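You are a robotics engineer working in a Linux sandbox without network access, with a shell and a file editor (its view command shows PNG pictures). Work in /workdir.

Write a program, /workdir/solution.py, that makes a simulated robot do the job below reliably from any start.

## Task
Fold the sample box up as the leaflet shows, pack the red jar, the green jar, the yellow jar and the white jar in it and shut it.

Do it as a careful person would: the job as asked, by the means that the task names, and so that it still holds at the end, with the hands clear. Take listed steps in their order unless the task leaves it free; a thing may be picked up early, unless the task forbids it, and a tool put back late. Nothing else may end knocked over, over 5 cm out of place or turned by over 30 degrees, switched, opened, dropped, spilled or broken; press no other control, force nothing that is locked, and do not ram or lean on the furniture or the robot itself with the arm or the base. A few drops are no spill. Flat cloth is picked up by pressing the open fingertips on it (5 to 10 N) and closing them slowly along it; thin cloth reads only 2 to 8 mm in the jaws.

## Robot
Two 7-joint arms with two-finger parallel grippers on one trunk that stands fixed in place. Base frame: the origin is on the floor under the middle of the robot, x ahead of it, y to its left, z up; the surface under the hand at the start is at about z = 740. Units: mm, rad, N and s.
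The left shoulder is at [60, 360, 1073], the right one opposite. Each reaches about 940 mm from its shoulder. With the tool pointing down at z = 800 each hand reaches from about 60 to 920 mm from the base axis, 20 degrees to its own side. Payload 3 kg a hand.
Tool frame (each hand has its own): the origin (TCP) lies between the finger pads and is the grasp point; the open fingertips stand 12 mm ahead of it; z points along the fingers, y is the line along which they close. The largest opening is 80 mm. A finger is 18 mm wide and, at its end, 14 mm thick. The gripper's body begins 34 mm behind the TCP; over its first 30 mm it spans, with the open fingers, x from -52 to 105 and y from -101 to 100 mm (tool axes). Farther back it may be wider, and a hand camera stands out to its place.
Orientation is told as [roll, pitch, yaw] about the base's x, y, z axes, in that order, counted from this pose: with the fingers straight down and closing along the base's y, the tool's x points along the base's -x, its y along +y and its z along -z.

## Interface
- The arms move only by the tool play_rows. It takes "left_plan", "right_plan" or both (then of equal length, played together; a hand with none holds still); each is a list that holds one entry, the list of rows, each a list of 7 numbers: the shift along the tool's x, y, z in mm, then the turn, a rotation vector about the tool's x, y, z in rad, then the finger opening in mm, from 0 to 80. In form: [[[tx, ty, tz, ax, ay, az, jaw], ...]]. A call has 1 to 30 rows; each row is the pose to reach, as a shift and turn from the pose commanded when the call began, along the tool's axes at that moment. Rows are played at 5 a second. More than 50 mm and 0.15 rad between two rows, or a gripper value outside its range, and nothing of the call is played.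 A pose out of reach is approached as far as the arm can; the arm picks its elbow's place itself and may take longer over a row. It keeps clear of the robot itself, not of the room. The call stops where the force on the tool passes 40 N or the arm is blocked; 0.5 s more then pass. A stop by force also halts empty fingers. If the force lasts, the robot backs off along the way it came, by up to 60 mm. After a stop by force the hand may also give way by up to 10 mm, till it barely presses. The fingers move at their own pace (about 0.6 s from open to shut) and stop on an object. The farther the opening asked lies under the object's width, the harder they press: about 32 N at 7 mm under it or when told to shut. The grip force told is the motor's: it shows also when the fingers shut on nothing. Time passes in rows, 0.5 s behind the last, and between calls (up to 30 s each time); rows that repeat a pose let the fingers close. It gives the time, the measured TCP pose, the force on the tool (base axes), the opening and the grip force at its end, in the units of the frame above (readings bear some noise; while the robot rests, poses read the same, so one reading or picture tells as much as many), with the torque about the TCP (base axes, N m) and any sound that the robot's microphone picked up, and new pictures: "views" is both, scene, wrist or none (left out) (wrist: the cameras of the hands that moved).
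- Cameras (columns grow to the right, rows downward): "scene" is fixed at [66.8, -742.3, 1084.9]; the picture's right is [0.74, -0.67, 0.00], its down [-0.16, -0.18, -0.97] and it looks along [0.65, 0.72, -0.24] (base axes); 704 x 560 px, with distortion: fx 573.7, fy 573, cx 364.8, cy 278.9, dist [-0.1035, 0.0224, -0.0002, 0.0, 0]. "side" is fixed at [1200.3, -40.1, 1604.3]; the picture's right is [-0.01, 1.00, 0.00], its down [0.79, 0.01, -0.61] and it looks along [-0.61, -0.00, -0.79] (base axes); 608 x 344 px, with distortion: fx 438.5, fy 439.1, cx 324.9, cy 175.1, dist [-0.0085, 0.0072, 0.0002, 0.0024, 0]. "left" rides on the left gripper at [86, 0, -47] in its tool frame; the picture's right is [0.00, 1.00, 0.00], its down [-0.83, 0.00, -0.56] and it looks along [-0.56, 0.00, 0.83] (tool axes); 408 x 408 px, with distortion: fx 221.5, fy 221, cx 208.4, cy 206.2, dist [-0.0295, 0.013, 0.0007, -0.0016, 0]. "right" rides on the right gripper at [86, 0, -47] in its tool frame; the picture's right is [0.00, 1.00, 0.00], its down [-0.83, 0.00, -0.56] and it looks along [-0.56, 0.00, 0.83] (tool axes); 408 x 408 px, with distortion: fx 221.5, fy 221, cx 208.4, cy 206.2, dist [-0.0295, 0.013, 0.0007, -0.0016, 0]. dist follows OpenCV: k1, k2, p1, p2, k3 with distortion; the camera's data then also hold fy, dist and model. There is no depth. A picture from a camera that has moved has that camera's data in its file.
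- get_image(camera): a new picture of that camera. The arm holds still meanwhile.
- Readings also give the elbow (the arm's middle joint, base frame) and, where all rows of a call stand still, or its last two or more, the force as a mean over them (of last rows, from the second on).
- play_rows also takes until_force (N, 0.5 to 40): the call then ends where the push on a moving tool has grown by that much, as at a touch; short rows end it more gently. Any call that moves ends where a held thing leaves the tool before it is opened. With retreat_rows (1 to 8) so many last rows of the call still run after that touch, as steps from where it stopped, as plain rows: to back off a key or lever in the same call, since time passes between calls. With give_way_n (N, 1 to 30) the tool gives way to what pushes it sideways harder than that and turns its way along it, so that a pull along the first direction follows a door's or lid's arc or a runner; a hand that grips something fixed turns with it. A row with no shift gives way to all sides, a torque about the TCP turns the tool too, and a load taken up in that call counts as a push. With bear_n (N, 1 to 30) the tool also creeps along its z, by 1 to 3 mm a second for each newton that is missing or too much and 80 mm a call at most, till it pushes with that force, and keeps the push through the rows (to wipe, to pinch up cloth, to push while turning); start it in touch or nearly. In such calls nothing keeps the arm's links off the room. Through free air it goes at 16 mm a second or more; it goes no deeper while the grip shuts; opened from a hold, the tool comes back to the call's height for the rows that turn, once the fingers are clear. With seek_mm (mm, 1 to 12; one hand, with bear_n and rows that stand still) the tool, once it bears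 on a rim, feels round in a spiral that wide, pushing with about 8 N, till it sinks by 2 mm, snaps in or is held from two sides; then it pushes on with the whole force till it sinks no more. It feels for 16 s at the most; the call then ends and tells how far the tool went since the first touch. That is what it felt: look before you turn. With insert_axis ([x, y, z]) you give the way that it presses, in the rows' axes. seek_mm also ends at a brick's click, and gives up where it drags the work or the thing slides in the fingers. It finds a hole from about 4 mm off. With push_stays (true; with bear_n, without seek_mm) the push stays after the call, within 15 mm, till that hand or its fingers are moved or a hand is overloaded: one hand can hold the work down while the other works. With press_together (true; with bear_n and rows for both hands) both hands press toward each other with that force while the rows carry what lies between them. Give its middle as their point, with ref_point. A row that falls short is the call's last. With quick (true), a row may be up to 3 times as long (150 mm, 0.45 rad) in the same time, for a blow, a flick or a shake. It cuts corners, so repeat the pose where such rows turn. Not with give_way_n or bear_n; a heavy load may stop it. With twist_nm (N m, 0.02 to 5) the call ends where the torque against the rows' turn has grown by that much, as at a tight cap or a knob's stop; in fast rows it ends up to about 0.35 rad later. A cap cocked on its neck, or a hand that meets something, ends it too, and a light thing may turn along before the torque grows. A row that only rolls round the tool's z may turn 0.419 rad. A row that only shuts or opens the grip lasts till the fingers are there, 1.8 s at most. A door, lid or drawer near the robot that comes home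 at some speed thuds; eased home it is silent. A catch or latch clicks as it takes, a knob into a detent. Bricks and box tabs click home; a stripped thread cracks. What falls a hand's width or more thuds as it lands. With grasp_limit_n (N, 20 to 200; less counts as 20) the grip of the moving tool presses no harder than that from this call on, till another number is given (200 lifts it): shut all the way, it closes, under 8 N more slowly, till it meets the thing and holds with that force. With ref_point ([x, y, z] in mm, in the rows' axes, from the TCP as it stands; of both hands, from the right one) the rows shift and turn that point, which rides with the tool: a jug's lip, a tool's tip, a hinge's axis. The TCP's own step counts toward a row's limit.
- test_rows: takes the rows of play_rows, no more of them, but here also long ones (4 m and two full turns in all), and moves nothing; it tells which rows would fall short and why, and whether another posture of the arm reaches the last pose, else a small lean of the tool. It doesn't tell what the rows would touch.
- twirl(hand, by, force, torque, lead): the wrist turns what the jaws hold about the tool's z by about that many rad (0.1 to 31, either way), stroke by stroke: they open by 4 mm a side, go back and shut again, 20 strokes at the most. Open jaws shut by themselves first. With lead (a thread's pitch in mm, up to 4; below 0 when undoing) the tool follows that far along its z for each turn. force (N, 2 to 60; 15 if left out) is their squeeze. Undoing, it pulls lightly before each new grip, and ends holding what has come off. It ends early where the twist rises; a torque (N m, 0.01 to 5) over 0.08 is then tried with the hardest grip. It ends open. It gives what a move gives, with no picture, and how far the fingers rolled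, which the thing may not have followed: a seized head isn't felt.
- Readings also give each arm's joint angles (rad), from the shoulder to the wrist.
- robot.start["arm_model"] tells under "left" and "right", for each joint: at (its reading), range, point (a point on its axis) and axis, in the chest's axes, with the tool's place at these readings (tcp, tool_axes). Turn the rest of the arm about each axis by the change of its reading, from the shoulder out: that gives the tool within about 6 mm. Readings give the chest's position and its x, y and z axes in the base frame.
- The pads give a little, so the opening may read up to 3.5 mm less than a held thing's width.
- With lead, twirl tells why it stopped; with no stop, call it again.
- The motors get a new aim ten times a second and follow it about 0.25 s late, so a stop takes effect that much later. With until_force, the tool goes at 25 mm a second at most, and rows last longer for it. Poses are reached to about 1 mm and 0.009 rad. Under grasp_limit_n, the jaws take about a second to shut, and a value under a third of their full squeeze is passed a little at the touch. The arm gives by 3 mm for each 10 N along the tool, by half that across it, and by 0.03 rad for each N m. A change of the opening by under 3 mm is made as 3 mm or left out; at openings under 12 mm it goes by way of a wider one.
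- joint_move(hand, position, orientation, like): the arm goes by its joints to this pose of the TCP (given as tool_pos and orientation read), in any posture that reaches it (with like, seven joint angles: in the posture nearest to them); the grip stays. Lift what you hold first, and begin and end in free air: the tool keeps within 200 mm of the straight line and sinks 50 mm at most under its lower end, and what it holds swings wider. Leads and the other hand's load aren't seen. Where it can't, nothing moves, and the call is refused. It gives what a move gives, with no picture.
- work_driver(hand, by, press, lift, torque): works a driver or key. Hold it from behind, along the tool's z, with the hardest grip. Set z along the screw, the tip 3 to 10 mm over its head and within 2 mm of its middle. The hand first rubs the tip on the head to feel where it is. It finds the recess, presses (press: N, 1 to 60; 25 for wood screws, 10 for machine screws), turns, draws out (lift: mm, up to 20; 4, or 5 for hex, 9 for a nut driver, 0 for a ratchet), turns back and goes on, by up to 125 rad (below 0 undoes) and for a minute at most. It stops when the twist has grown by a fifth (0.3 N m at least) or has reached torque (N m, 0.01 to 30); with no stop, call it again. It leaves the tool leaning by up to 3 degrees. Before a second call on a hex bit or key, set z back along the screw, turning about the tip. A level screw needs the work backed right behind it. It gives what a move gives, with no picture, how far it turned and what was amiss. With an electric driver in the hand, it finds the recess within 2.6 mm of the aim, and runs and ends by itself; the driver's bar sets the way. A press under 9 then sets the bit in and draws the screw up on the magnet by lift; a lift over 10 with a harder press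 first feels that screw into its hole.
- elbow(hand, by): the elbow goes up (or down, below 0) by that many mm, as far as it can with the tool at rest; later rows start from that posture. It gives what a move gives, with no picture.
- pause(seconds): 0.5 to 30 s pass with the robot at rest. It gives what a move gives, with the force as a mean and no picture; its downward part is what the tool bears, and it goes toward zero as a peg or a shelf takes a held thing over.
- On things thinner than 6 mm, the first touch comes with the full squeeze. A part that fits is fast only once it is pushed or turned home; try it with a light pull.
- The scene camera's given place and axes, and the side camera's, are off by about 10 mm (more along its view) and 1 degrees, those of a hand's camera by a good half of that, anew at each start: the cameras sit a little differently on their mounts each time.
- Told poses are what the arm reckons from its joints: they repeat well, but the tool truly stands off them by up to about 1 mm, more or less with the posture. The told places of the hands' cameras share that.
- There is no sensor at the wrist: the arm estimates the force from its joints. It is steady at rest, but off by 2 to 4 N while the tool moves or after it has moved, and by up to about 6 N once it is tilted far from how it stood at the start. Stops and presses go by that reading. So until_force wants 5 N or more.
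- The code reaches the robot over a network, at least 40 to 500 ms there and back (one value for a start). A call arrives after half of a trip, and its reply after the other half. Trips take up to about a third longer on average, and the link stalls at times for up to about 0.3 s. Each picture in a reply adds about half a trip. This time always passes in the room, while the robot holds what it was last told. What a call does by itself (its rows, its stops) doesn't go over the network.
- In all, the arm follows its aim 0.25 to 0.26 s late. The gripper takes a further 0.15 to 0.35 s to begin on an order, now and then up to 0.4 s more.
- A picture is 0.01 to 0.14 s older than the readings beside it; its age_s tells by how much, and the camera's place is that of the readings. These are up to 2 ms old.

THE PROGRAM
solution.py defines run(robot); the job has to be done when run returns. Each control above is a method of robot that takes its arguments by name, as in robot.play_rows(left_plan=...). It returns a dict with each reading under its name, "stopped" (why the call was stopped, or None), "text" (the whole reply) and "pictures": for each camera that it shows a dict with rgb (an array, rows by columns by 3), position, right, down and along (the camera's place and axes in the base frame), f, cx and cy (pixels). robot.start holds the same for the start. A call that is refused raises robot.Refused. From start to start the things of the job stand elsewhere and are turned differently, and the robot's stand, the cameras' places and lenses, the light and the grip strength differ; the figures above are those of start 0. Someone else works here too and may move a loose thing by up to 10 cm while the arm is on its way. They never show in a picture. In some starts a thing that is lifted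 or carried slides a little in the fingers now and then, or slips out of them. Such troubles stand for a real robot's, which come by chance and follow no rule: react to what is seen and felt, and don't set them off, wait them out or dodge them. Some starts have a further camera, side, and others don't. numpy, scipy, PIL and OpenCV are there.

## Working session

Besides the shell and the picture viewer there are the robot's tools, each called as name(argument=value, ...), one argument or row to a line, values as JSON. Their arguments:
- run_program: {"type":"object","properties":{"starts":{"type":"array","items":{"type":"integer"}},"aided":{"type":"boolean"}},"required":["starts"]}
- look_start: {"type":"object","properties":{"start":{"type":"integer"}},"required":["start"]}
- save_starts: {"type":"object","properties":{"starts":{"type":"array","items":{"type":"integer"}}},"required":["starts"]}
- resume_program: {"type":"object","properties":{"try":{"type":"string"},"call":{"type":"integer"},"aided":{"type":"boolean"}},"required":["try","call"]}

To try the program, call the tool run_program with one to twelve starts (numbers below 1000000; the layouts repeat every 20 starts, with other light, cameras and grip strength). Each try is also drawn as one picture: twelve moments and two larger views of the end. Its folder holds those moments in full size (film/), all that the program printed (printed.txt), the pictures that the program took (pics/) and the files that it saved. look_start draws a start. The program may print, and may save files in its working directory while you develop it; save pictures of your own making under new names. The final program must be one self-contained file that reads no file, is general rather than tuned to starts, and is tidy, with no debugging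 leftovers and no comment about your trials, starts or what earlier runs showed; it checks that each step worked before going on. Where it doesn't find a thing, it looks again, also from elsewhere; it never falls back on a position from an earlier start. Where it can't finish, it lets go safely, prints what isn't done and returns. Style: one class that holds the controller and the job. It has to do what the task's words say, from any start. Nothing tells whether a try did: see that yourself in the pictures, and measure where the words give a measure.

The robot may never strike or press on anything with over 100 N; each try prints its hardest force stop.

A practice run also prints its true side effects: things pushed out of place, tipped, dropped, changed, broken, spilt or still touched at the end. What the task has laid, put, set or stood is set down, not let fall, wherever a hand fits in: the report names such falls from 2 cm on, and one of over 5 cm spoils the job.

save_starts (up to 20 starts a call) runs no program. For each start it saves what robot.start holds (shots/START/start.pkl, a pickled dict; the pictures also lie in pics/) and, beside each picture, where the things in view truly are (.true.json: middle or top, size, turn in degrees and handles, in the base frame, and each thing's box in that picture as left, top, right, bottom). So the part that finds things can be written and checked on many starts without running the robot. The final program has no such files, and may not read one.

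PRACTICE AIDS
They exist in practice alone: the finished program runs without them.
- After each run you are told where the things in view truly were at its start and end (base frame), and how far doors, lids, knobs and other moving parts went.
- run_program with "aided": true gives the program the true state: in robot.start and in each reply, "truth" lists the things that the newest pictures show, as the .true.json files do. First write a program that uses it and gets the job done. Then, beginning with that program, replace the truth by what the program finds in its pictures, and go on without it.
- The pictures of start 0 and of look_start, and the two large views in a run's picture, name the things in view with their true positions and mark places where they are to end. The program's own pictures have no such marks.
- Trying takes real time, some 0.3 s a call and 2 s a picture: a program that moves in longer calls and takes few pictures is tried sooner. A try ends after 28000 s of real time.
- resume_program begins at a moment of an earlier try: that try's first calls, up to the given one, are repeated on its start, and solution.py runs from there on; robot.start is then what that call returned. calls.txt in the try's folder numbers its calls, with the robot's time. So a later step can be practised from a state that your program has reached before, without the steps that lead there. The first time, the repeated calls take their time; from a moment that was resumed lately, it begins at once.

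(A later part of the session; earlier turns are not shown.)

View /tmp/a.png

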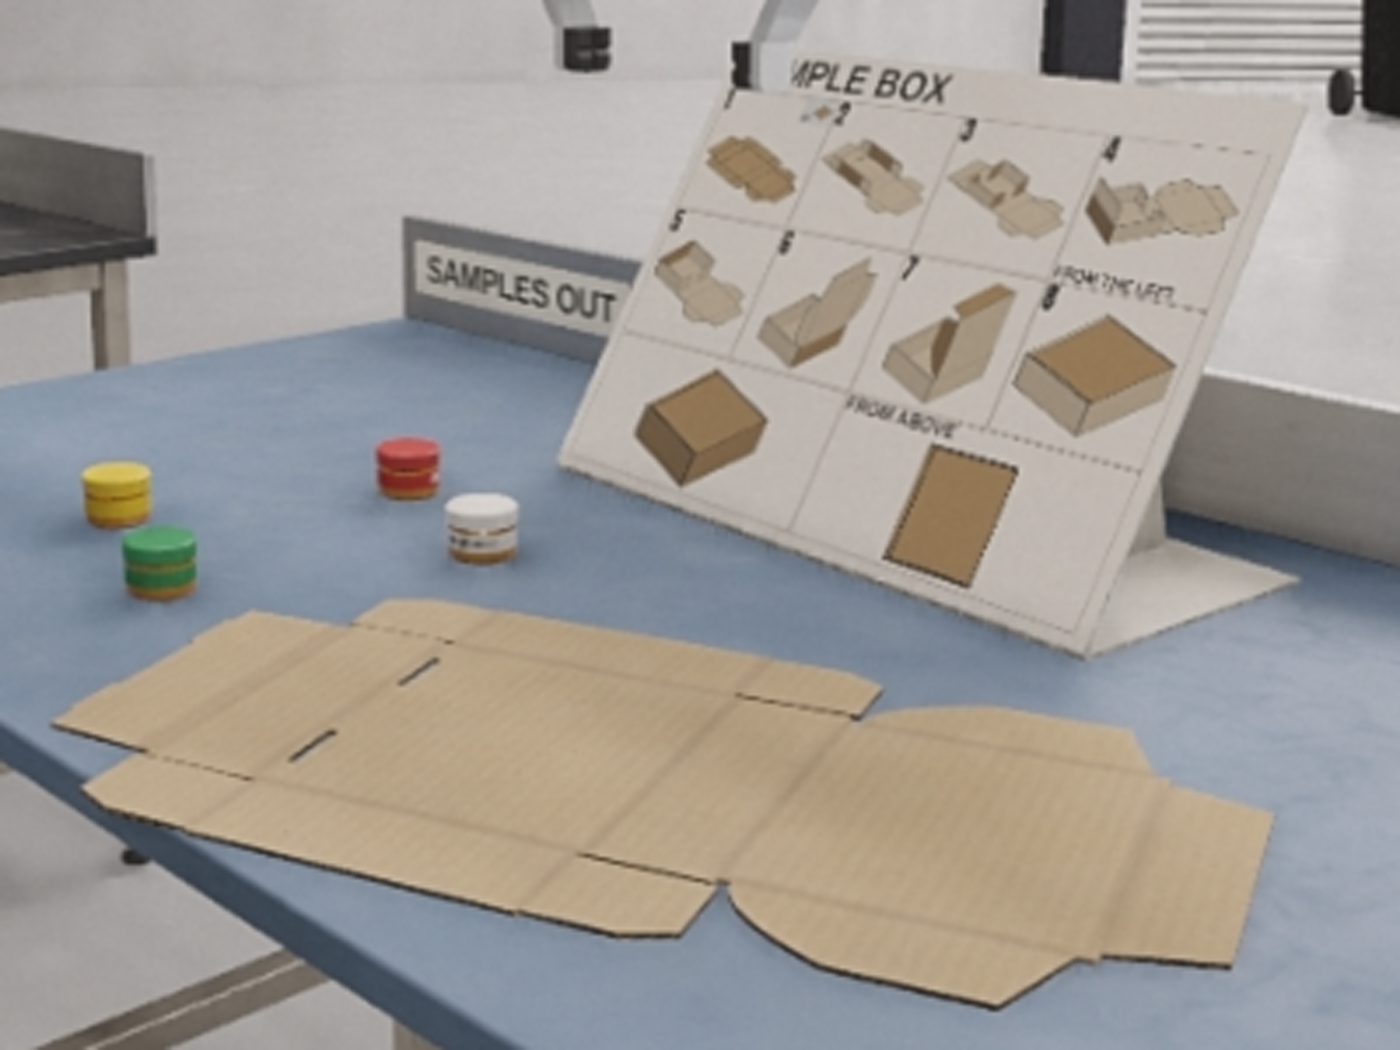

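View /tmp/g.png

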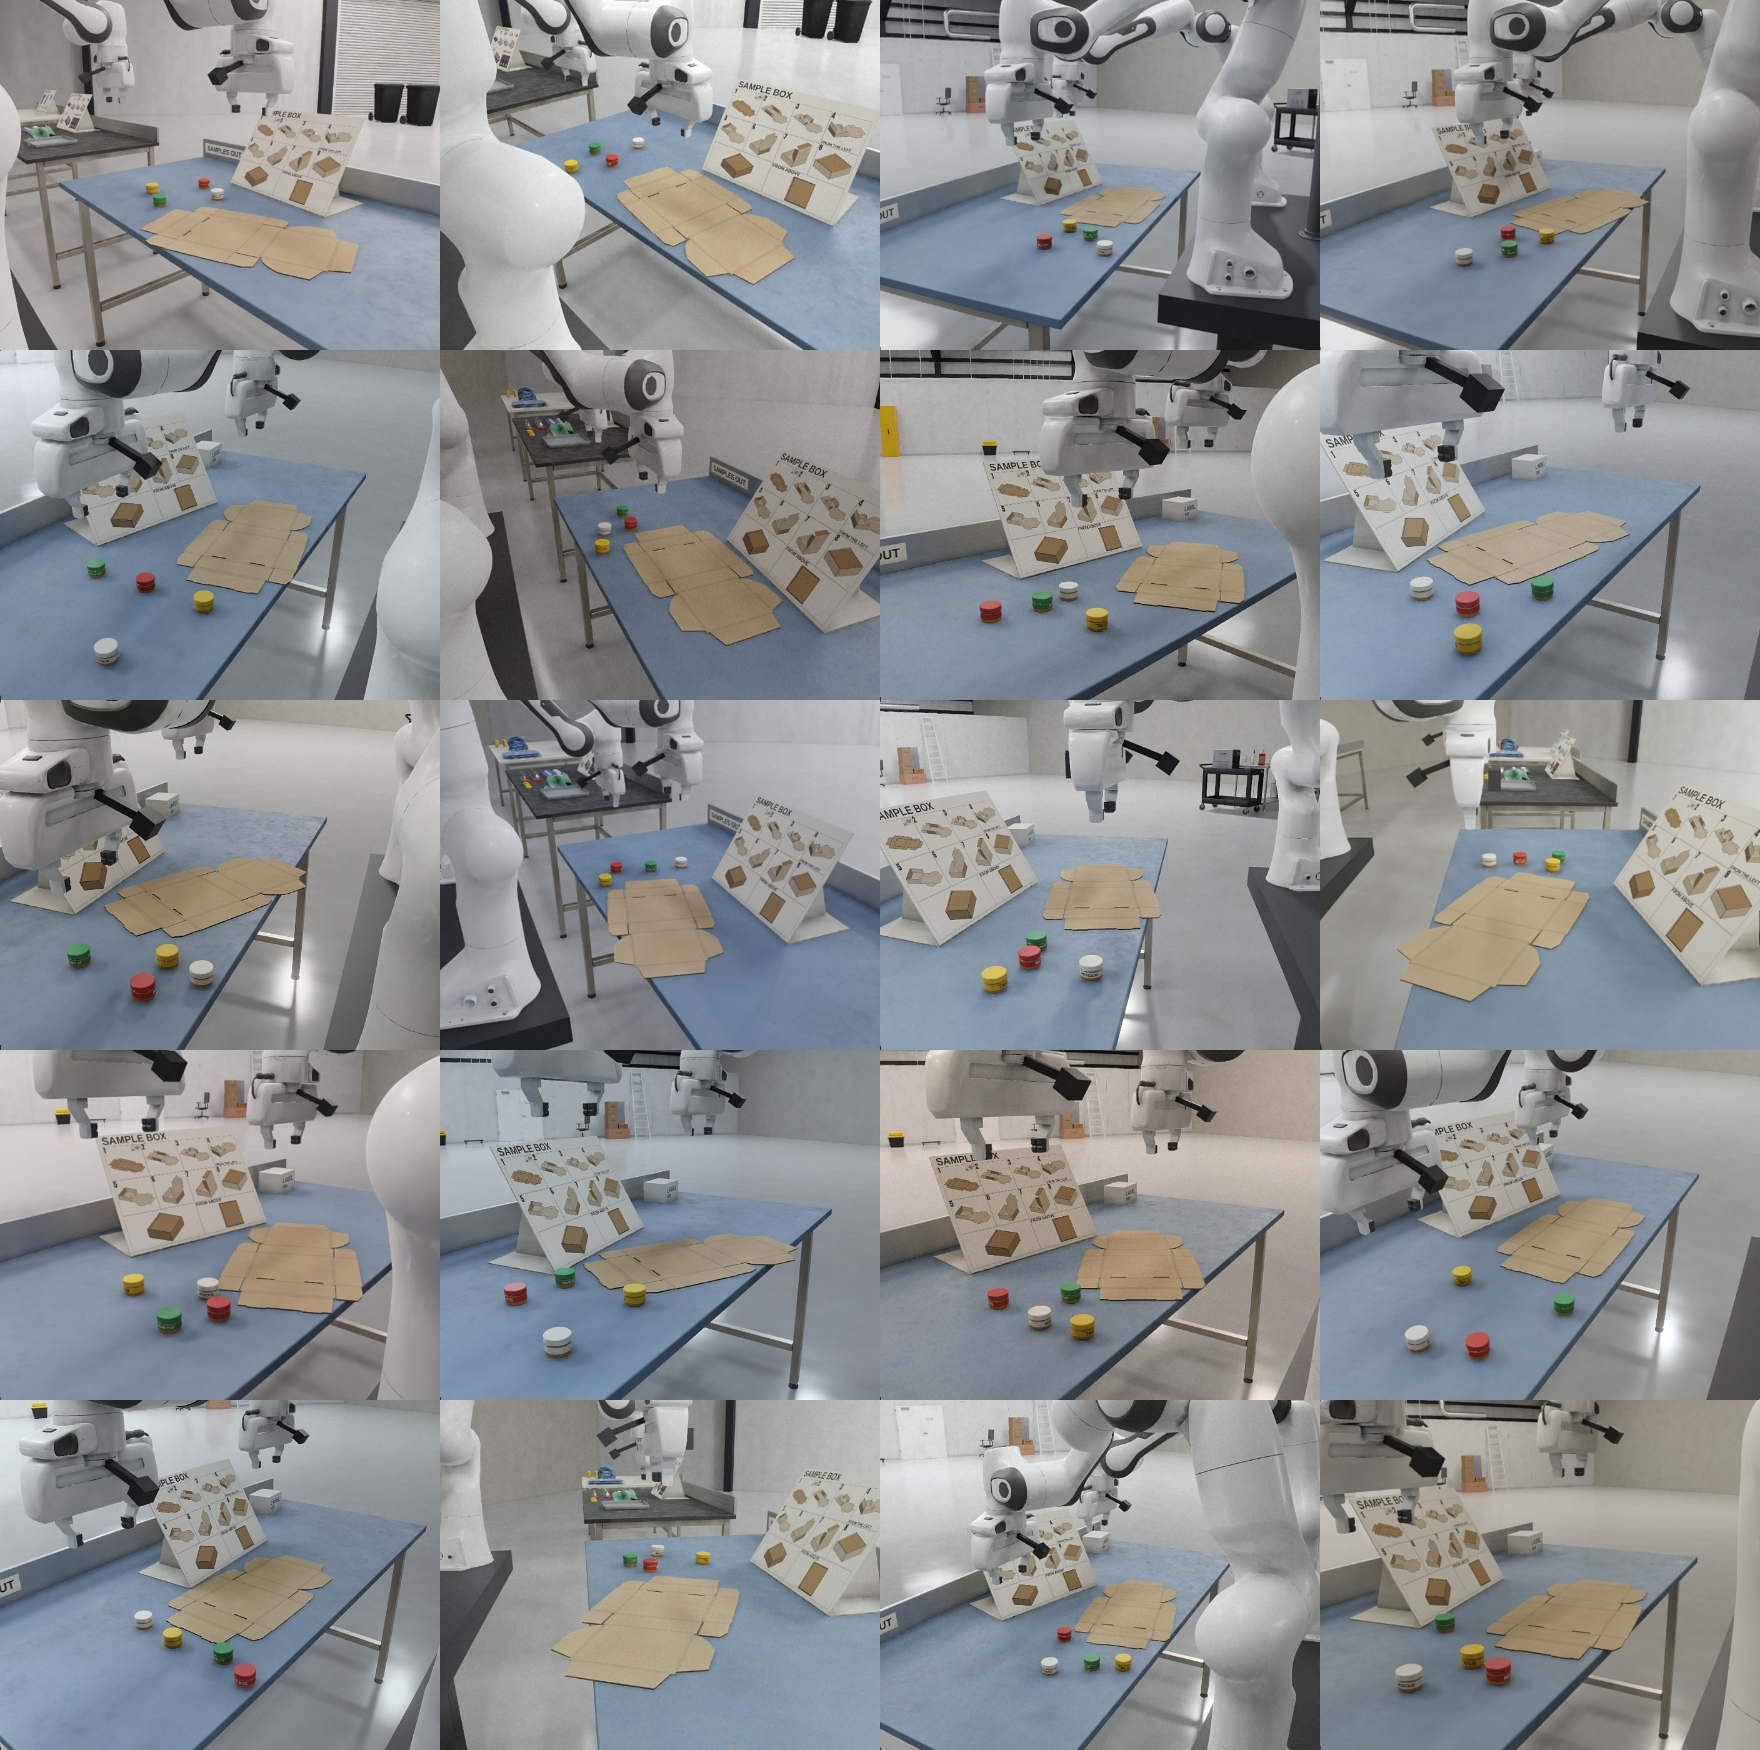

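```bash
cd /workdir; cat > /tmp/geo.py <<'E'
import json,numpy as np,collections
acc=collections.defaultdict(list)
for s in range(20):
    T={}
    for c in ['scene','left','right','side']:
        for t in json.load(open(f'shots/{s}/pics/000_{c}.true.json'))['things']: T[t['name']]=t
    b=T['sample box']
    c=np.array(b['centre'])
    # refine yaw from lid/front wall
    a=np.radians(b['yaw'])
    if 'sample box lid' in T and 'sample box front wall' in T:
        d=np.array(T['sample box lid']['centre'])-np.array(T['sample box front wall']['centre'])
        a=np.arctan2(d[1],d[0])-np.pi/2
    R=np.array([[np.cos(a),-np.sin(a),0],[np.sin(a),np.cos(a),0],[0,0,1]])
    for n,t in T.items():
        if 'jar' in n: continue
        if n=='box leaflet': print(s,t, (np.array(t['centre'])-c)@R); continue
        for k in ['centre','pivot','top']:
            if k in t: acc[n,k].append((np.array(t[k])-c)@R)
        if 'handles' in t:
            for i,h in enumerate(t['handles']): acc[n,'h%d'%i].append((np.array(h)-c)@R)
        if 'axis' in t: acc[n,'axis'].append(np.array(t['axis'])@R)
        if 'shut_open' in t: acc[n,'so'].append(np.array(t['shut_open']))
        if 'now' in t: acc[n,'now'].append(np.array(t['now']))
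for k in sorted(acc): print(k,len(acc[k]),np.round(np.mean(acc[k],0),1),np.round(np.std(acc[k],0),1))
E
python3 /tmp/geo.py
```

```text
2 {'name': 'box leaflet', 'centre': [766.0, -203.0, 873.0], 'size': [420.0, 193.0, 265.0], 'yaw': -100.0, 'tilt': 0, 'foot_top_z': [740.0, 1005.0], 'box': [24, 75, 200, 322]} [-296.95099279  144.05591928  132.        ]
3 {'name': 'box leaflet', 'centre': [814.0, -120.0, 873.0], 'size': [420.0, 193.0, 265.0], 'yaw': -100.0, 'tilt': 0, 'foot_top_z': [740.0, 1005.0], 'box': [37, 82, 208, 314]} [-319.90691097  -35.84087491  132.        ]
8 {'name': 'box leaflet', 'centre': [831.0, -70.0, 873.0], 'size': [420.0, 193.0, 265.0], 'yaw': -89.0, 'tilt': 0, 'foot_top_z': [740.0, 1005.0], 'box': [331, -12, 545, 193]} [-271.31907272 -129.17801972  132.        ]
9 {'name': 'box leaflet', 'centre': [811.0, -271.0, 873.0], 'size': [420.0, 193.0, 265.0], 'yaw': -95.0, 'tilt': 0, 'foot_top_z': [740.0, 1005.0], 'box': [359, 11, 572, 226]} [-335.89423857   14.42430227  132.        ]
15 {'name': 'box leaflet', 'centre': [889.0, -340.0, 873.0], 'size': [420.0, 193.0, 265.0], 'yaw': -101.0, 'tilt': 0, 'foot_top_z': [740.0, 1005.0], 'box': [368, 7, 588, 250]} [-310.  102.  132.]
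16 {'name': 'box leaflet', 'centre': [876.0, -179.0, 873.0], 'size': [420.0, 193.0, 265.0], 'yaw': -86.0, 'tilt': 0, 'foot_top_z': [740.0, 1005.0], 'box': [374, 93, 592, 319]} [-258.94537146  166.50613982  132.        ]
18 {'name': 'box leaflet', 'centre': [867.0, -216.0, 873.0], 'size': [420.0, 193.0, 265.0], 'yaw': -105.0, 'tilt': 0, 'foot_top_z': [740.0, 1005.0], 'box': [403, 52, 585, 256]} [-343.10211988  107.71692221  132.        ]
('sample box', 'centre') 20 [0. 0. 0.] [0. 0. 0.]
('sample box back wall', 'axis') 20 [1. 0. 0.] [0. 0. 0.]
('sample box back wall', 'centre') 20 [ -0.2 103.1   0. ] [0.5 0.3 0. ]
('sample box back wall', 'now') 20 0.0 0.0
('sample box back wall', 'pivot') 20 [-0.  76.4  0. ] [0.5 0.4 0. ]
('sample box back wall', 'so') 20 [90.  0.] [0. 0.]
('sample box front wall', 'axis') 19 [-1. -0.  0.] [0. 0. 0.]
('sample box front wall', 'centre') 19 [  -0.  -103.4    0. ] [0.6 0.4 0. ]
('sample box front wall', 'now') 19 0.0 0.0
('sample box front wall', 'pivot') 19 [ -0.  -76.7   0. ] [0.5 0.4 0. ]
('sample box front wall', 'so') 19 [90.  0.] [0. 0.]
('sample box inner wall', 'axis') 10 [-1. -0.  0.] [0. 0. 0.]
('sample box inner wall', 'centre') 10 [   0.2 -162.8    0. ] [1.  0.3 0. ]
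('sample box inner wall', 'h0') 10 [   0.  -180.8    0. ] [1.2 0.4 0. ]
('sample box inner wall', 'now') 10 0.0 0.0
('sample box inner wall', 'pivot') 10 [   0.2 -136.4    0. ] [0.8 0.3 0. ]
('sample box inner wall', 'so') 10 [90.  0.] [0. 0.]
('sample box inside', 'top') 20 [-0.   1.6  2. ] [0.4 0.5 0. ]
('sample box left back ear', 'axis') 19 [1. 0. 0.] [0. 0. 0.]
('sample box left back ear', 'centre') 19 [-113.1  102.3    0. ] [0.6 0.7 0. ]
('sample box left back ear', 'h0') 19 [-102.6  125.1    0. ] [0.5 0.6 0. ]
('sample box left back ear', 'now') 19 0.0 0.0
('sample box left back ear', 'pivot') 19 [-114.    73.1    0. ] [0.5 0.6 0. ]
('sample box left back ear', 'so') 19 [90.  0.] [0. 0.]
('sample box left front ear', 'axis') 14 [-1. -0.  0.] [0. 0. 0.]
('sample box left front ear', 'centre') 14 [-113.1 -102.7    0. ] [0.7 0.4 0. ]
('sample box left front ear', 'h0') 14 [-102.4 -125.5    0. ] [0.8 0.7 0. ]
('sample box left front ear', 'now') 14 0.0 0.0
('sample box left front ear', 'pivot') 14 [-113.8  -73.4    0. ] [0.6 0.6 0. ]
('sample box left front ear', 'so') 14 [90.  0.] [0. 0.]
('sample box left lid wing', 'axis') 12 [-0.  1.  0.] [0. 0. 0.]
('sample box left lid wing', 'centre') 12 [-102.5  204.2    0. ] [0.7 0.4 0. ]
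('sample box left lid wing', 'h0') 12 [-119.4  216.9    0. ] [0.7 0.5 0. ]
('sample box left lid wing', 'now') 12 0.0 0.0
('sample box left lid wing', 'pivot') 12 [-82.1 201.3   0. ] [0.4 0.5 0. ]
('sample box left lid wing', 'so') 12 [90.  0.] [0. 0.]
('sample box left side', 'axis') 19 [-0.  1.  0.] [0. 0. 0.]
('sample box left side', 'centre') 19 [-113.2   -0.2    0. ] [0.4 0.6 0. ]
('sample box left side', 'now') 19 0.0 0.0
('sample box left side', 'pivot') 19 [-86.6  -0.3   0. ] [0.4 0.5 0. ]
('sample box left side', 'so') 19 [90.  0.] [0. 0.]
('sample box lid', 'axis') 14 [ 1. -0.  0.] [0. 0. 0.]
('sample box lid', 'centre') 14 [-1.000e-01  2.011e+02  0.000e+00] [0.2 0.3 0. ]
('sample box lid', 'now') 14 0.0 0.0
('sample box lid', 'pivot') 14 [  0.  129.5   0. ] [0.4 0.5 0. ]
('sample box lid', 'so') 14 [90.  0.] [0. 0.]
('sample box lid flap', 'axis') 3 [1. 0. 0.] [0. 0. 0.]
('sample box lid flap', 'centre') 3 [ -0.6 294.5   0. ] [0.4 0.5 0. ]
('sample box lid flap', 'h0') 3 [ -0.7 309.6   0. ] [0.5 0.3 0. ]
('sample box lid flap', 'now') 3 0.0 0.0
('sample box lid flap', 'pivot') 3 [ -0.5 272.5   0. ] [0.3 0.4 0. ]
('sample box lid flap', 'so') 3 [90.  0.] [0. 0.]
('sample box right back ear', 'axis') 16 [1. 0. 0.] [0. 0. 0.]
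('sample box right back ear', 'centre') 16 [112.7 102.4   0. ] [0.5 0.6 0. ]
('sample box right back ear', 'h0') 16 [108.5 125.1   0. ] [0.5 0.7 0. ]
('sample box right back ear', 'now') 16 0.0 0.0
('sample box right back ear', 'pivot') 16 [113.6  73.    0. ] [0.4 0.6 0. ]
('sample box right back ear', 'so') 16 [90.  0.] [0. 0.]
('sample box right front ear', 'axis') 11 [-1.  0.  0.] [0. 0. 0.]
('sample box right front ear', 'centre') 11 [ 112.8 -102.5    0. ] [0.7 0.6 0. ]
('sample box right front ear', 'h0') 11 [ 108.6 -125.4    0. ] [0.6 0.6 0. ]
('sample box right front ear', 'now') 11 0.0 0.0
('sample box right front ear', 'pivot') 11 [113.8 -73.2   0. ] [0.6 0.6 0. ]
('sample box right front ear', 'so') 11 [90.  0.] [0. 0.]
('sample box right lid wing', 'axis') 8 [ 0. -1.  0.] [0. 0. 0.]
('sample box right lid wing', 'centre') 8 [102.  204.6   0. ] [0.5 0.4 0. ]
('sample box right lid wing', 'h0') 8 [118.7 217.1   0. ] [0.4 0.6 0. ]
('sample box right lid wing', 'now') 8 0.0 0.0
('sample box right lid wing', 'pivot') 8 [ 81.8 201.4   0. ] [0.2 0.3 0. ]
('sample box right lid wing', 'so') 8 [90.  0.] [0. 0.]
('sample box right side', 'axis') 16 [ 0. -1.  0.] [0. 0. 0.]
('sample box right side', 'centre') 16 [113.1   0.    0. ] [0.3 0.7 0. ]
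('sample box right side', 'now') 16 0.0 0.0
('sample box right side', 'pivot') 16 [86.3  0.   0. ] [0.4 0.5 0. ]
('sample box right side', 'so') 16 [90.  0.] [0. 0.]
('sample box wall top', 'axis') 12 [-1. -0.  0.] [0. 0. 0.]
('sample box wall top', 'centre') 12 [   0.  -133.2    0. ] [0.8 0.2 0. ]
('sample box wall top', 'now') 12 0.0 0.0
('sample box wall top', 'pivot') 12 [   0.  -129.8    0. ] [0.8 0.4 0. ]
('sample box wall top', 'so') 12 [90.  0.] [0. 0.]
```

```bash
cd /workdir; python3 -c "
import cv2, numpy as np
a=cv2.imread('shots/10/pics/000_scene.png')
c=a[130:420,0:290]
a=cv2.imread('shots/11/pics/000_scene.png')
d=a[130:420,414:704]
cv2.imwrite('/tmp/a.png',cv2.resize(np.hstack([c,d]),None,fx=3.2,fy=3.2,interpolation=cv2.INTER_CUBIC))
ims=[]
for s in range(20):
    a=cv2.imread(f'shots/{s}/pics/000_side.png')
    ims.append(cv2.resize(a,(456,258)))
g=np.vstack([np.hstack(ims[i*4:i*4+4]) for i in range(5)])
cv2.imwrite('/tmp/g.png',g)
"
```

```text
(no output)
```

View /tmp/a.png

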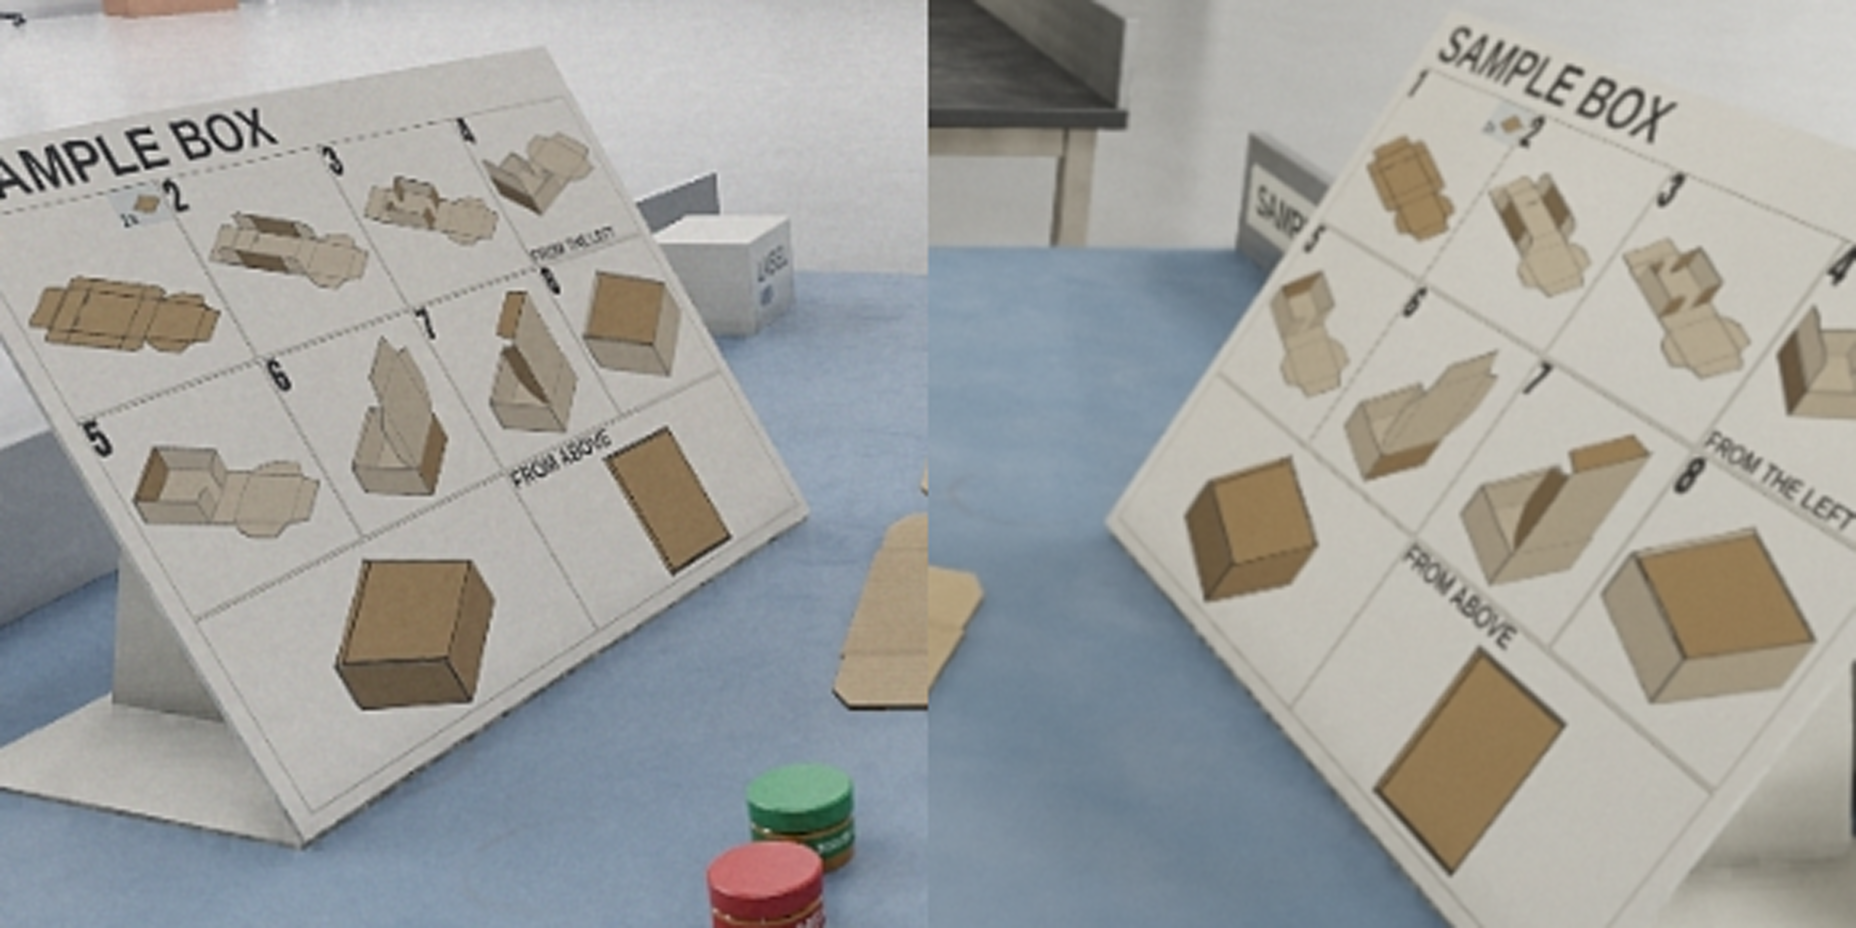

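View /tmp/g.png

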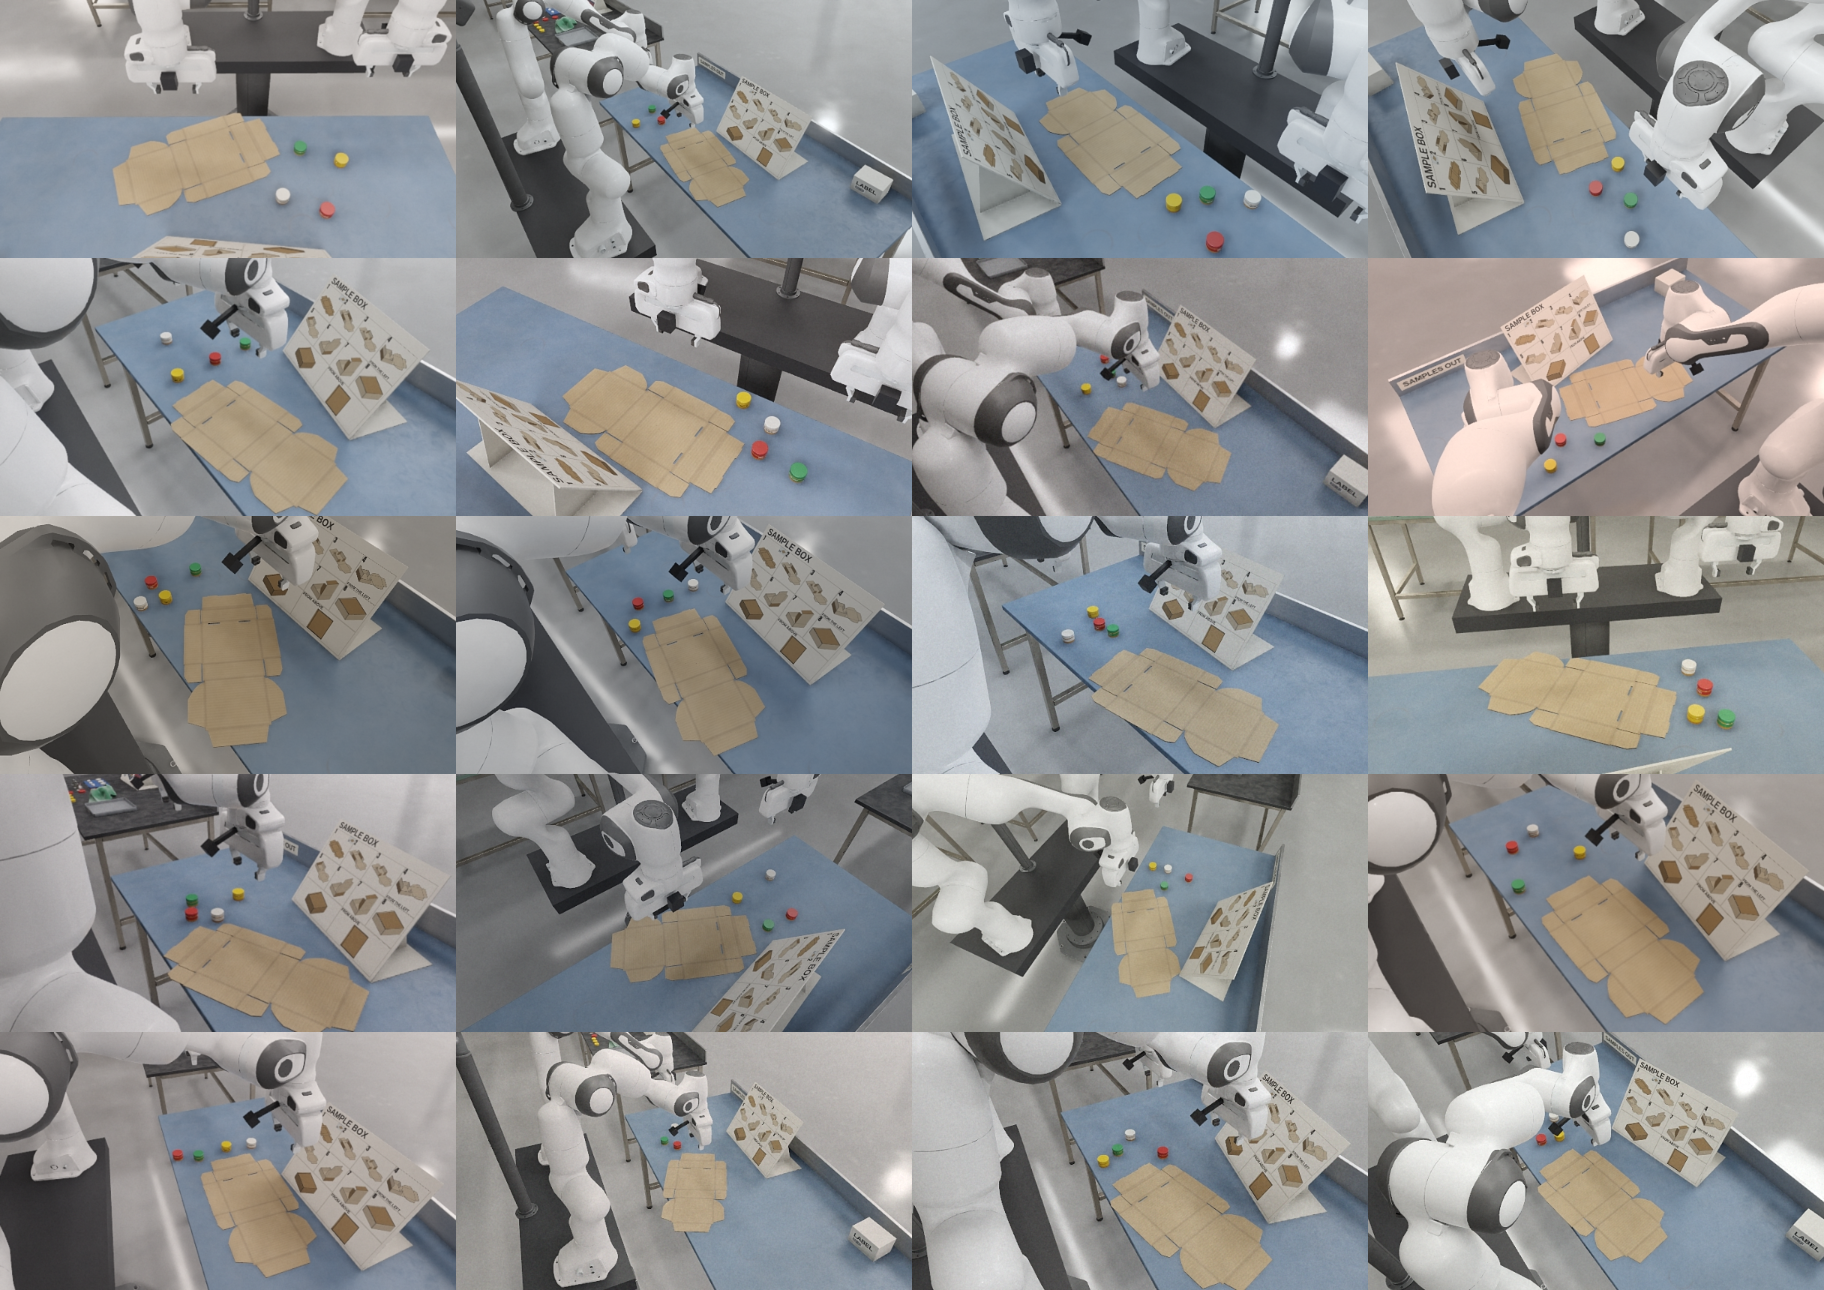

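```bash
mkdir -p /workdir/dev; cd /workdir; pip list 2>/dev/null | head -40; cat > dev/lib.py <<'E'
import numpy as np, cv2, time
from scipy.spatial.transform import Rotation as Rot
np.set_printoptions(precision=1, suppress=True, linewidth=200)
R0 = np.diag([-1., 1., -1.])
def rx(d): return Rot.from_euler('x', d, degrees=True).as_matrix()
def ry(d): return Rot.from_euler('y', d, degrees=True).as_matrix()
def rz(d): return Rot.from_euler('z', d, degrees=True).as_matrix()
def V(*a): return np.array(a, float)
SHORT = {'left side':'Ls','right side':'Rs','left front ear':'Lfe','right front ear':'Rfe','left back ear':'Lbe','right back ear':'Rbe','front wall':'fw','wall top':'top','inner wall':'in','back wall':'bw','lid':'lid','left lid wing':'Lw','right lid wing':'Rw','lid flap':'flap'}
class Dev:
    def __init__(s, robot):
        s.r = robot; s.last = robot.start; s.cmd = {}; s.jaw = {}; s.T = {}; s.n = 0
        s.note(robot.start)
        for h in ('left', 'right'):
            s.cmd[h] = s.meas(h); s.jaw[h] = float(np.clip(s.last[h + '_gripper_width'], 0, 80))
    def note(s, r):
        s.last = {**s.last, **r}
        s.seen = set()
        for t in r.get('truth', []) or []:
            s.T[t['name']] = t; s.seen.add(t['name'])
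        return r
    def meas(s, h):
        return np.array(s.last[h + '_tool_pos'], float), Rot.from_euler('xyz', s.last[h + '_orientation']).as_matrix() @ R0
    def box(s):
        b = s.T['sample box']
        a = b['yaw']
        s.bp = V(b['centre'][0], b['centre'][1], 740); s.bR = rz(a)
        if 'sample box lid' in s.seen and 'sample box front wall' in s.seen and abs(s.T['sample box back wall']['now'])<5:
            d = np.array(s.T['sample box lid']['pivot']) - np.array(s.T['sample box front wall']['pivot'])
            s.bR = rz((np.degrees(np.arctan2(d[1], d[0])) - 90 - a + 180) % 360 / 2 - 90 + a)
        return s.bp, s.bR
    def W(s, p, R=None):
        return s.bp + s.bR @ np.array(p, float) if R is None else (s.bp + s.bR @ np.array(p, float), s.bR @ R)
    def rows(s, h, way):
        p0, Rr = s.cmd[h]
        return [[*map(float, Rr.T @ (p - p0)), *map(float, Rot.from_matrix(Rr.T @ R).as_rotvec()), float(j)] for p, R, j in way]
    def go(s, left=None, right=None, step=40, turn=0.14, views='none', hold=0, **kw):
        """left/right: lists of (p,R,jaw) in base frame; same length or length 1"""
        ws = {h: (w if isinstance(w, list) else [w]) for h, w in (('left', left), ('right', right)) if w is not None}
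        n = max(len(w) for w in ws.values())
        out = {h: [] for h in ws}; cur = {h: (*s.cmd[h], s.jaw[h]) for h in ws}
        for i in range(n):
            k = 1; tg = {}
            for h, w in ws.items():
                p, R, j = w[min(i, len(w) - 1)]
                tg[h] = (np.array(p, float), R, cur[h][2] if j is None else j)
                k = max(k, int(np.ceil(np.linalg.norm(tg[h][0] - cur[h][0]) / step)), int(np.ceil(Rot.from_matrix(cur[h][1].T @ R).magnitude() / turn)))
            for h in ws:
                rv = Rot.from_matrix(cur[h][1].T @ tg[h][1]).as_rotvec()
                for m in range(1, k + 1):
                    f = m / k
                    out[h].append((cur[h][0] + f * (tg[h][0] - cur[h][0]), cur[h][1] @ Rot.from_rotvec(rv * f).as_matrix(), cur[h][2] + f * (tg[h][2] - cur[h][2])))
                cur[h] = tg[h]
        for h in ws: out[h] += [out[h][-1]] * hold
        N = len(next(iter(out.values())))
        for a in range(0, N, 30):
            args = {h + '_plan': [s.rows(h, out[h][a:a + 30])] for h in ws}
            r = s.note(s.r.play_rows(views=views if a + 30 >= N else 'none', **args, **kw)); s.n += 1
            for h in ws:
                p, R, j = out[h][a:a + 30][-1]
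                s.cmd[h] = (p, R); s.jaw[h] = j
                if r['stopped'] or kw.get('bear_n') or kw.get('give_way_n'): s.cmd[h] = s.meas(h)
                elif np.linalg.norm(s.meas(h)[0] - p) > 8: print('  SHORT', h, s.meas(h)[0] - p, r['text'][:300].split('t:')[0])
            if r['stopped']:
                print('  stopped:', r['stopped']); break
        return r
    def pic(s, cam, name=None):
        r = s.note(s.r.get_image(camera=cam)); s.n += 1
        if name: cv2.imwrite(name + '.png', r['pictures'][cam]['rgb'][..., ::-1])
        return r['pictures'][cam]
    def show(s, tag):
        b = s.T['sample box']
        a = ' '.join(f"{v}={s.T['sample box '+k]['now']:.0f}" for k, v in SHORT.items() if 'sample box ' + k in s.seen and abs(s.T['sample box '+k]['now'])>0.5)
        o = f"[{s.n}] {tag}: box {s.bR.T @ (np.array(b['centre']) - s.bp)} y{b['yaw']:.0f} t{b['tilt']} | {a} |"
        for h in ('left', 'right'):
            p = s.bR.T @ (s.meas(h)[0] - s.bp)
            if p[2] < 160: o += f" {h[0].upper()} {p} F{s.bR.T @ np.array(s.last[h + '_wrist_force'])} w{s.last[h+'_gripper_width']:.0f}"
        print(o)
E
cat > dev/e1.py <<'E'
def run(robot):
    d = Dev(robot); d.box()
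    print([t['name'] for t in robot.start['truth']])
    t0=time.time()
    # overhead views of the blank: camera looks straight down when the tool pitches by 34 deg
    Rd = ry(34) @ R0
    Rb = rz(np.degrees(np.arctan2(d.bR[1,0],d.bR[0,0]))-180) @ Rd
    cam = V(86,0,-47)
    for i,(X,Y,H) in enumerate([(0,60,330),(0,-110,200),(0,60,200),(0,220,200)]):
        c = d.W([X,Y,H])
        r=d.go(right=(c-Rb@cam,Rb,80), views='wrist', hold=1)
        print(i, d.last['right_joint angles'], time.time()-t0)
    print(r['text'])
    # leaflet
    Rl = rz(-10)@ry(-20)@R0
    for y,z in [(-120,1030),(-280,1030)]:
        d.go(right=(V(590,y+30,z)-Rl@cam,Rl,80), views='wrist', hold=1)
    # fingers of the left hand seen by right camera
    Rl = rz(90)@ry(-50)@R0
    d.go(right=(V(450,-100,1000),R0,80), left=(V(450,300,1000),rz(90)@R0,80))
    d.go(right=(V(450,-30,1000)-Rl@cam,Rl,80), left=(V(450,170,1020),rz(-90)@R0,80),views='wrist', hold=1) if False else None
    d.go(right=(V(450,-30,1000)-Rl@cam,Rl,80), left=(V(450,170,1020),rz(90)@R0,0),views='both', hold=2)
    d.go(left=(V(450,170,1020),rz(90)@R0,40), hold=2); d.pic('right')
    d.go(left=(V(450,220,1020),R0,0), hold=2); d.pic('right')
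    print(time.time()-t0)
E
cat dev/lib.py dev/e1.py > solution.py
```

```text
(no output)
```

run_program(
  starts=[2],
  aided=true,
)

```text
start 2: the program ran to its end; ended at 23 s after 12 calls; force stops 0; side effects: none; picture: runs/002_start2/film.png
truly, at the start (base frame, mm): sample box middle [470.0, -57.0, 741.0], turned 180.0 degrees; red jar middle [502.0, 350.0, 755.0], turned -162.0 degrees; sample box inside top [470.0, -58.0, 743.0], turned 180.0 degrees; green jar middle [417.0, 248.0, 755.0], turned 177.0 degrees; yellow jar middle [497.0, 210.0, 755.0], turned -104.0 degrees; white jar middle [342.0, 332.0, 755.0], turned 156.0 degrees; box leaflet middle [766.0, -203.0, 873.0], turned -100.0 degrees; sample box left side middle [583.0, -57.0, 741.0], turned to -0.0 degrees (shut 90.0, open 0.0); sample box left front ear middle [584.0, 45.0, 741.0], turned to -0.0 degrees (shut 90.0, open 0.0); sample box left back ear middle [582.0, -160.0, 741.0], turned to 0.0 degrees (shut 90.0, open 0.0); sample box front wall middle [471.0, 47.0, 741.0], turned to -0.0 degrees (shut 90.0, open 0.0); sample box back wall middle [469.0, -160.0, 741.0], turned to -0.0 degrees (shut 90.0, open 0.0); sample box wall top middle [471.0, 76.0, 741.0], turned to -0.0 degrees (shut 90.0, open 0.0); sample box inner wall middle [471.0, 106.0, 741.0], turned to -0.0 degrees (shut 90.0, open 0.0); sample box left lid wing middle [571.0, -262.0, 741.0], turned to 0.0 degrees (shut 90.0, open 0.0); sample box lid middle [469.0, -258.0, 741.0], turned to 0.0 degrees (shut 90.0, open 0.0)
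truly, at the end (base frame, mm): sample box middle [470.0, -57.0, 741.0], turned 180.0 degrees; red jar middle [502.0, 350.0, 755.0], turned -162.0 degrees; sample box inside top [470.0, -58.0, 743.0], turned 180.0 degrees; green jar middle [417.0, 248.0, 755.0], turned 177.0 degrees; yellow jar middle [497.0, 210.0, 755.0], turned -104.0 degrees; white jar middle [342.0, 332.0, 755.0], turned 156.0 degrees; sample box front wall middle [471.0, 47.0, 741.0], turned to -0.0 degrees (shut 90.0, open 0.0); sample box wall top middle [471.0, 76.0, 741.0], turned to -0.0 degrees (shut 90.0, open 0.0); sample box inner wall middle [471.0, 106.0, 741.0], turned to -0.0 degrees (shut 90.0, open 0.0); sample box right front ear middle [358.0, 47.0, 741.0], turned to -0.0 degrees (shut 90.0, open 0.0); sample box left front ear middle [584.0, 45.0, 741.0], turned to -0.0 degrees (shut 90.0, open 0.0); sample box right side middle [357.0, -56.0, 741.0], turned to -0.0 degrees (shut 90.0, open 0.0); sample box left side middle [583.0, -57.0, 741.0], turned to -0.0 degrees (shut 90.0, open 0.0); sample box back wall middle [469.0, -160.0, 741.0], turned to -0.0 degrees (shut 90.0, open 0.0); sample box right back ear middle [356.0, -158.0, 741.0], turned to 0.0 degrees (shut 90.0, open 0.0); sample box left back ear middle [582.0, -160.0, 741.0], turned to 0.0 degrees (shut 90.0, open 0.0)
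truly, parts that move: sample box left side turns from 90 (shut) to 0 (open) degrees: -0 at the start, -0 to -0 on the way, -0 at the end; sample box left front ear turns from 90 (shut) to 0 (open) degrees: -0 at the start, -0 to -0 on the way, -0 at the end; sample box left back ear turns from 90 (shut) to 0 (open) degrees: 0 at the start, 0 to 0 on the way, 0 at the end; sample box front wall turns from 90 (shut) to 0 (open) degrees: -0 at the start, -0 to -0 on the way, -0 at the end; sample box back wall turns from 90 (shut) to 0 (open) degrees: -0 at the start, -0 to -0 on the way, -0 at the end; sample box wall top turns from 90 (shut) to 0 (open) degrees: -0 at the start, -0 to -0 on the way, -0 at the end; sample box inner wall turns from 90 (shut) to 0 (open) degrees: -0 at the start, -0 to -0 on the way, -0 at the end; sample box left lid wing turns from 90 (shut) to 0 (open) degrees: 0 at the start, 0 to 0 on the way, 0 at the end
['sample box', 'red jar', 'sample box inside', 'green jar', 'yellow jar', 'white jar', 'box leaflet', 'sample box left side', 'sample box left front ear', 'sample box left back ear', 'sample box front wall', 'sample box back wall', 'sample box wall top', 'sample box inner wall', 'sample box left lid wing', 'sample box lid']
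0 [0.314, 0.328, 0.099, 1.833, 0.197, 1.531, 0.353] 1.4149212837219238
1 [0.492, 0.766, 0.182, 1.497, 0.227, 1.372, 0.553] 2.80104660987854
2 [0.314, 0.527, 0.105, 1.895, 0.187, 1.272, 0.314] 4.055353403091431
3 [0.154, 0.419, -0.007, 2.07, 0.093, 1.241, 0.091] 5.4539525508880615
t: 7.3
left_tool_pos: [453.5, 506.3, 1044.2]
left_orientation: [0.002, 0.0, 0.0]
left_wrist_force: [-0.3, -1.7, -0.2]
left_torque: [0.1, -0.04, -0.01]
left_gripper_width: 79.9
left_gripper_force: 0.1
left_joint angles: [-0.382, -0.356, 0.024, 2.522, 0.009, 0.976, -0.365]
left_elbow: [30.1, 346.1, 1398.1]
right_tool_pos: [514.8, -277.4, 852.5]
right_orientation: [0.004, 0.592, 0.002]
right_wrist_force: [-2.6, -0.2, 1.7]
right_torque: [0.04, -0.39, 0.01]
right_gripper_width: 79.9
right_gripper_force: 0.0
right_joint angles: [0.154, 0.419, -0.007, 2.07, 0.093, 1.241, 0.091]
right_elbow: [261.9, -329.0, 1327.8]
right joints allow a turn about the tool's z of: [2.094, -4.538]
chest position: [0.1, -0.0, 1073.0]
chest axes: [[1.0, -0.0001, -0.0001], [0.0001, 1.0, 0.0], [0.0001, 0.0, 1.0]]
17.285658359527588
```

```bash
cd /workdir; ls runs/002_start2 runs/002_start2/pics runs/002_start2/film; cat runs/002_start2/calls.txt | cut -c1-200; cat > dev/mont.py <<'E'
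import sys,cv2,numpy as np
# usage: mont.py cols width files...
cols=int(sys.argv[1]); w=int(sys.argv[2]); ims=[]
for f in sys.argv[3:]:
    crop=None
    if ':' in f: f,c=f.split(':'); crop=list(map(int,c.split(',')))
    a=cv2.imread(f)
    if crop: a=a[crop[1]:crop[3],crop[0]:crop[2]]
    a=cv2.resize(a,(w,int(w*a.shape[0]/a.shape[1])),interpolation=cv2.INTER_CUBIC if w>a.shape[1] else cv2.INTER_AREA)
    cv2.putText(a,f.split('/')[-1][:-4],(4,14),0,0.5,(0,0,255),1)
    ims.append(a)
h=max(a.shape[0] for a in ims)
ims=[np.pad(a,((0,h-a.shape[0]),(0,0),(0,0))) for a in ims]
while len(ims)%cols: ims.append(ims[0]*0)
cv2.imwrite('/tmp/m.png',np.vstack([np.hstack(ims[i:i+cols]) for i in range(0,len(ims),cols)]))
E
python3 dev/mont.py 3 560 $(ls runs/002_start2/pics/*right.png | tail -9)
```

```text
runs/002_start2:
calls.txt
film
film.png
pics
printed.txt
solution.py

runs/002_start2/film:
00_0s.png
01_0s.png
02_6s.png
03_6s.png
04_12s.png
05_12s.png
06_18s.png
07_18s.png
08_23s.png
09_23s.png
10_23s.png
11_23s.png

runs/002_start2/pics:
000_left.json
000_left.png
000_right.json
000_right.png
000_scene.json
000_scene.png
000_side.json
000_side.png
001_right.json
001_right.png
002_right.json
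002_right.png
003_right.json
003_right.png
005_right.json
005_right.png
006_right.json
006_right.png
007_right.json
007_right.png
010_left.json
010_left.png
010_right.json
010_right.png
010_scene.json
010_scene.png
012_right.json
012_right.png
015_right.json
015_right.png
1 1.8 s play_rows
2 3.9 s play_rows
3 5.7 s play_rows
4 7.3 s play_rows
5 9.9 s play_rows
6 11.5 s play_rows
7 14.5 s play_rows
8 18.1 s play_rows
9 19.8 s play_rows
10 19.9 s get_image
11 23.3 s play_rows
12 23.3 s get_image
```

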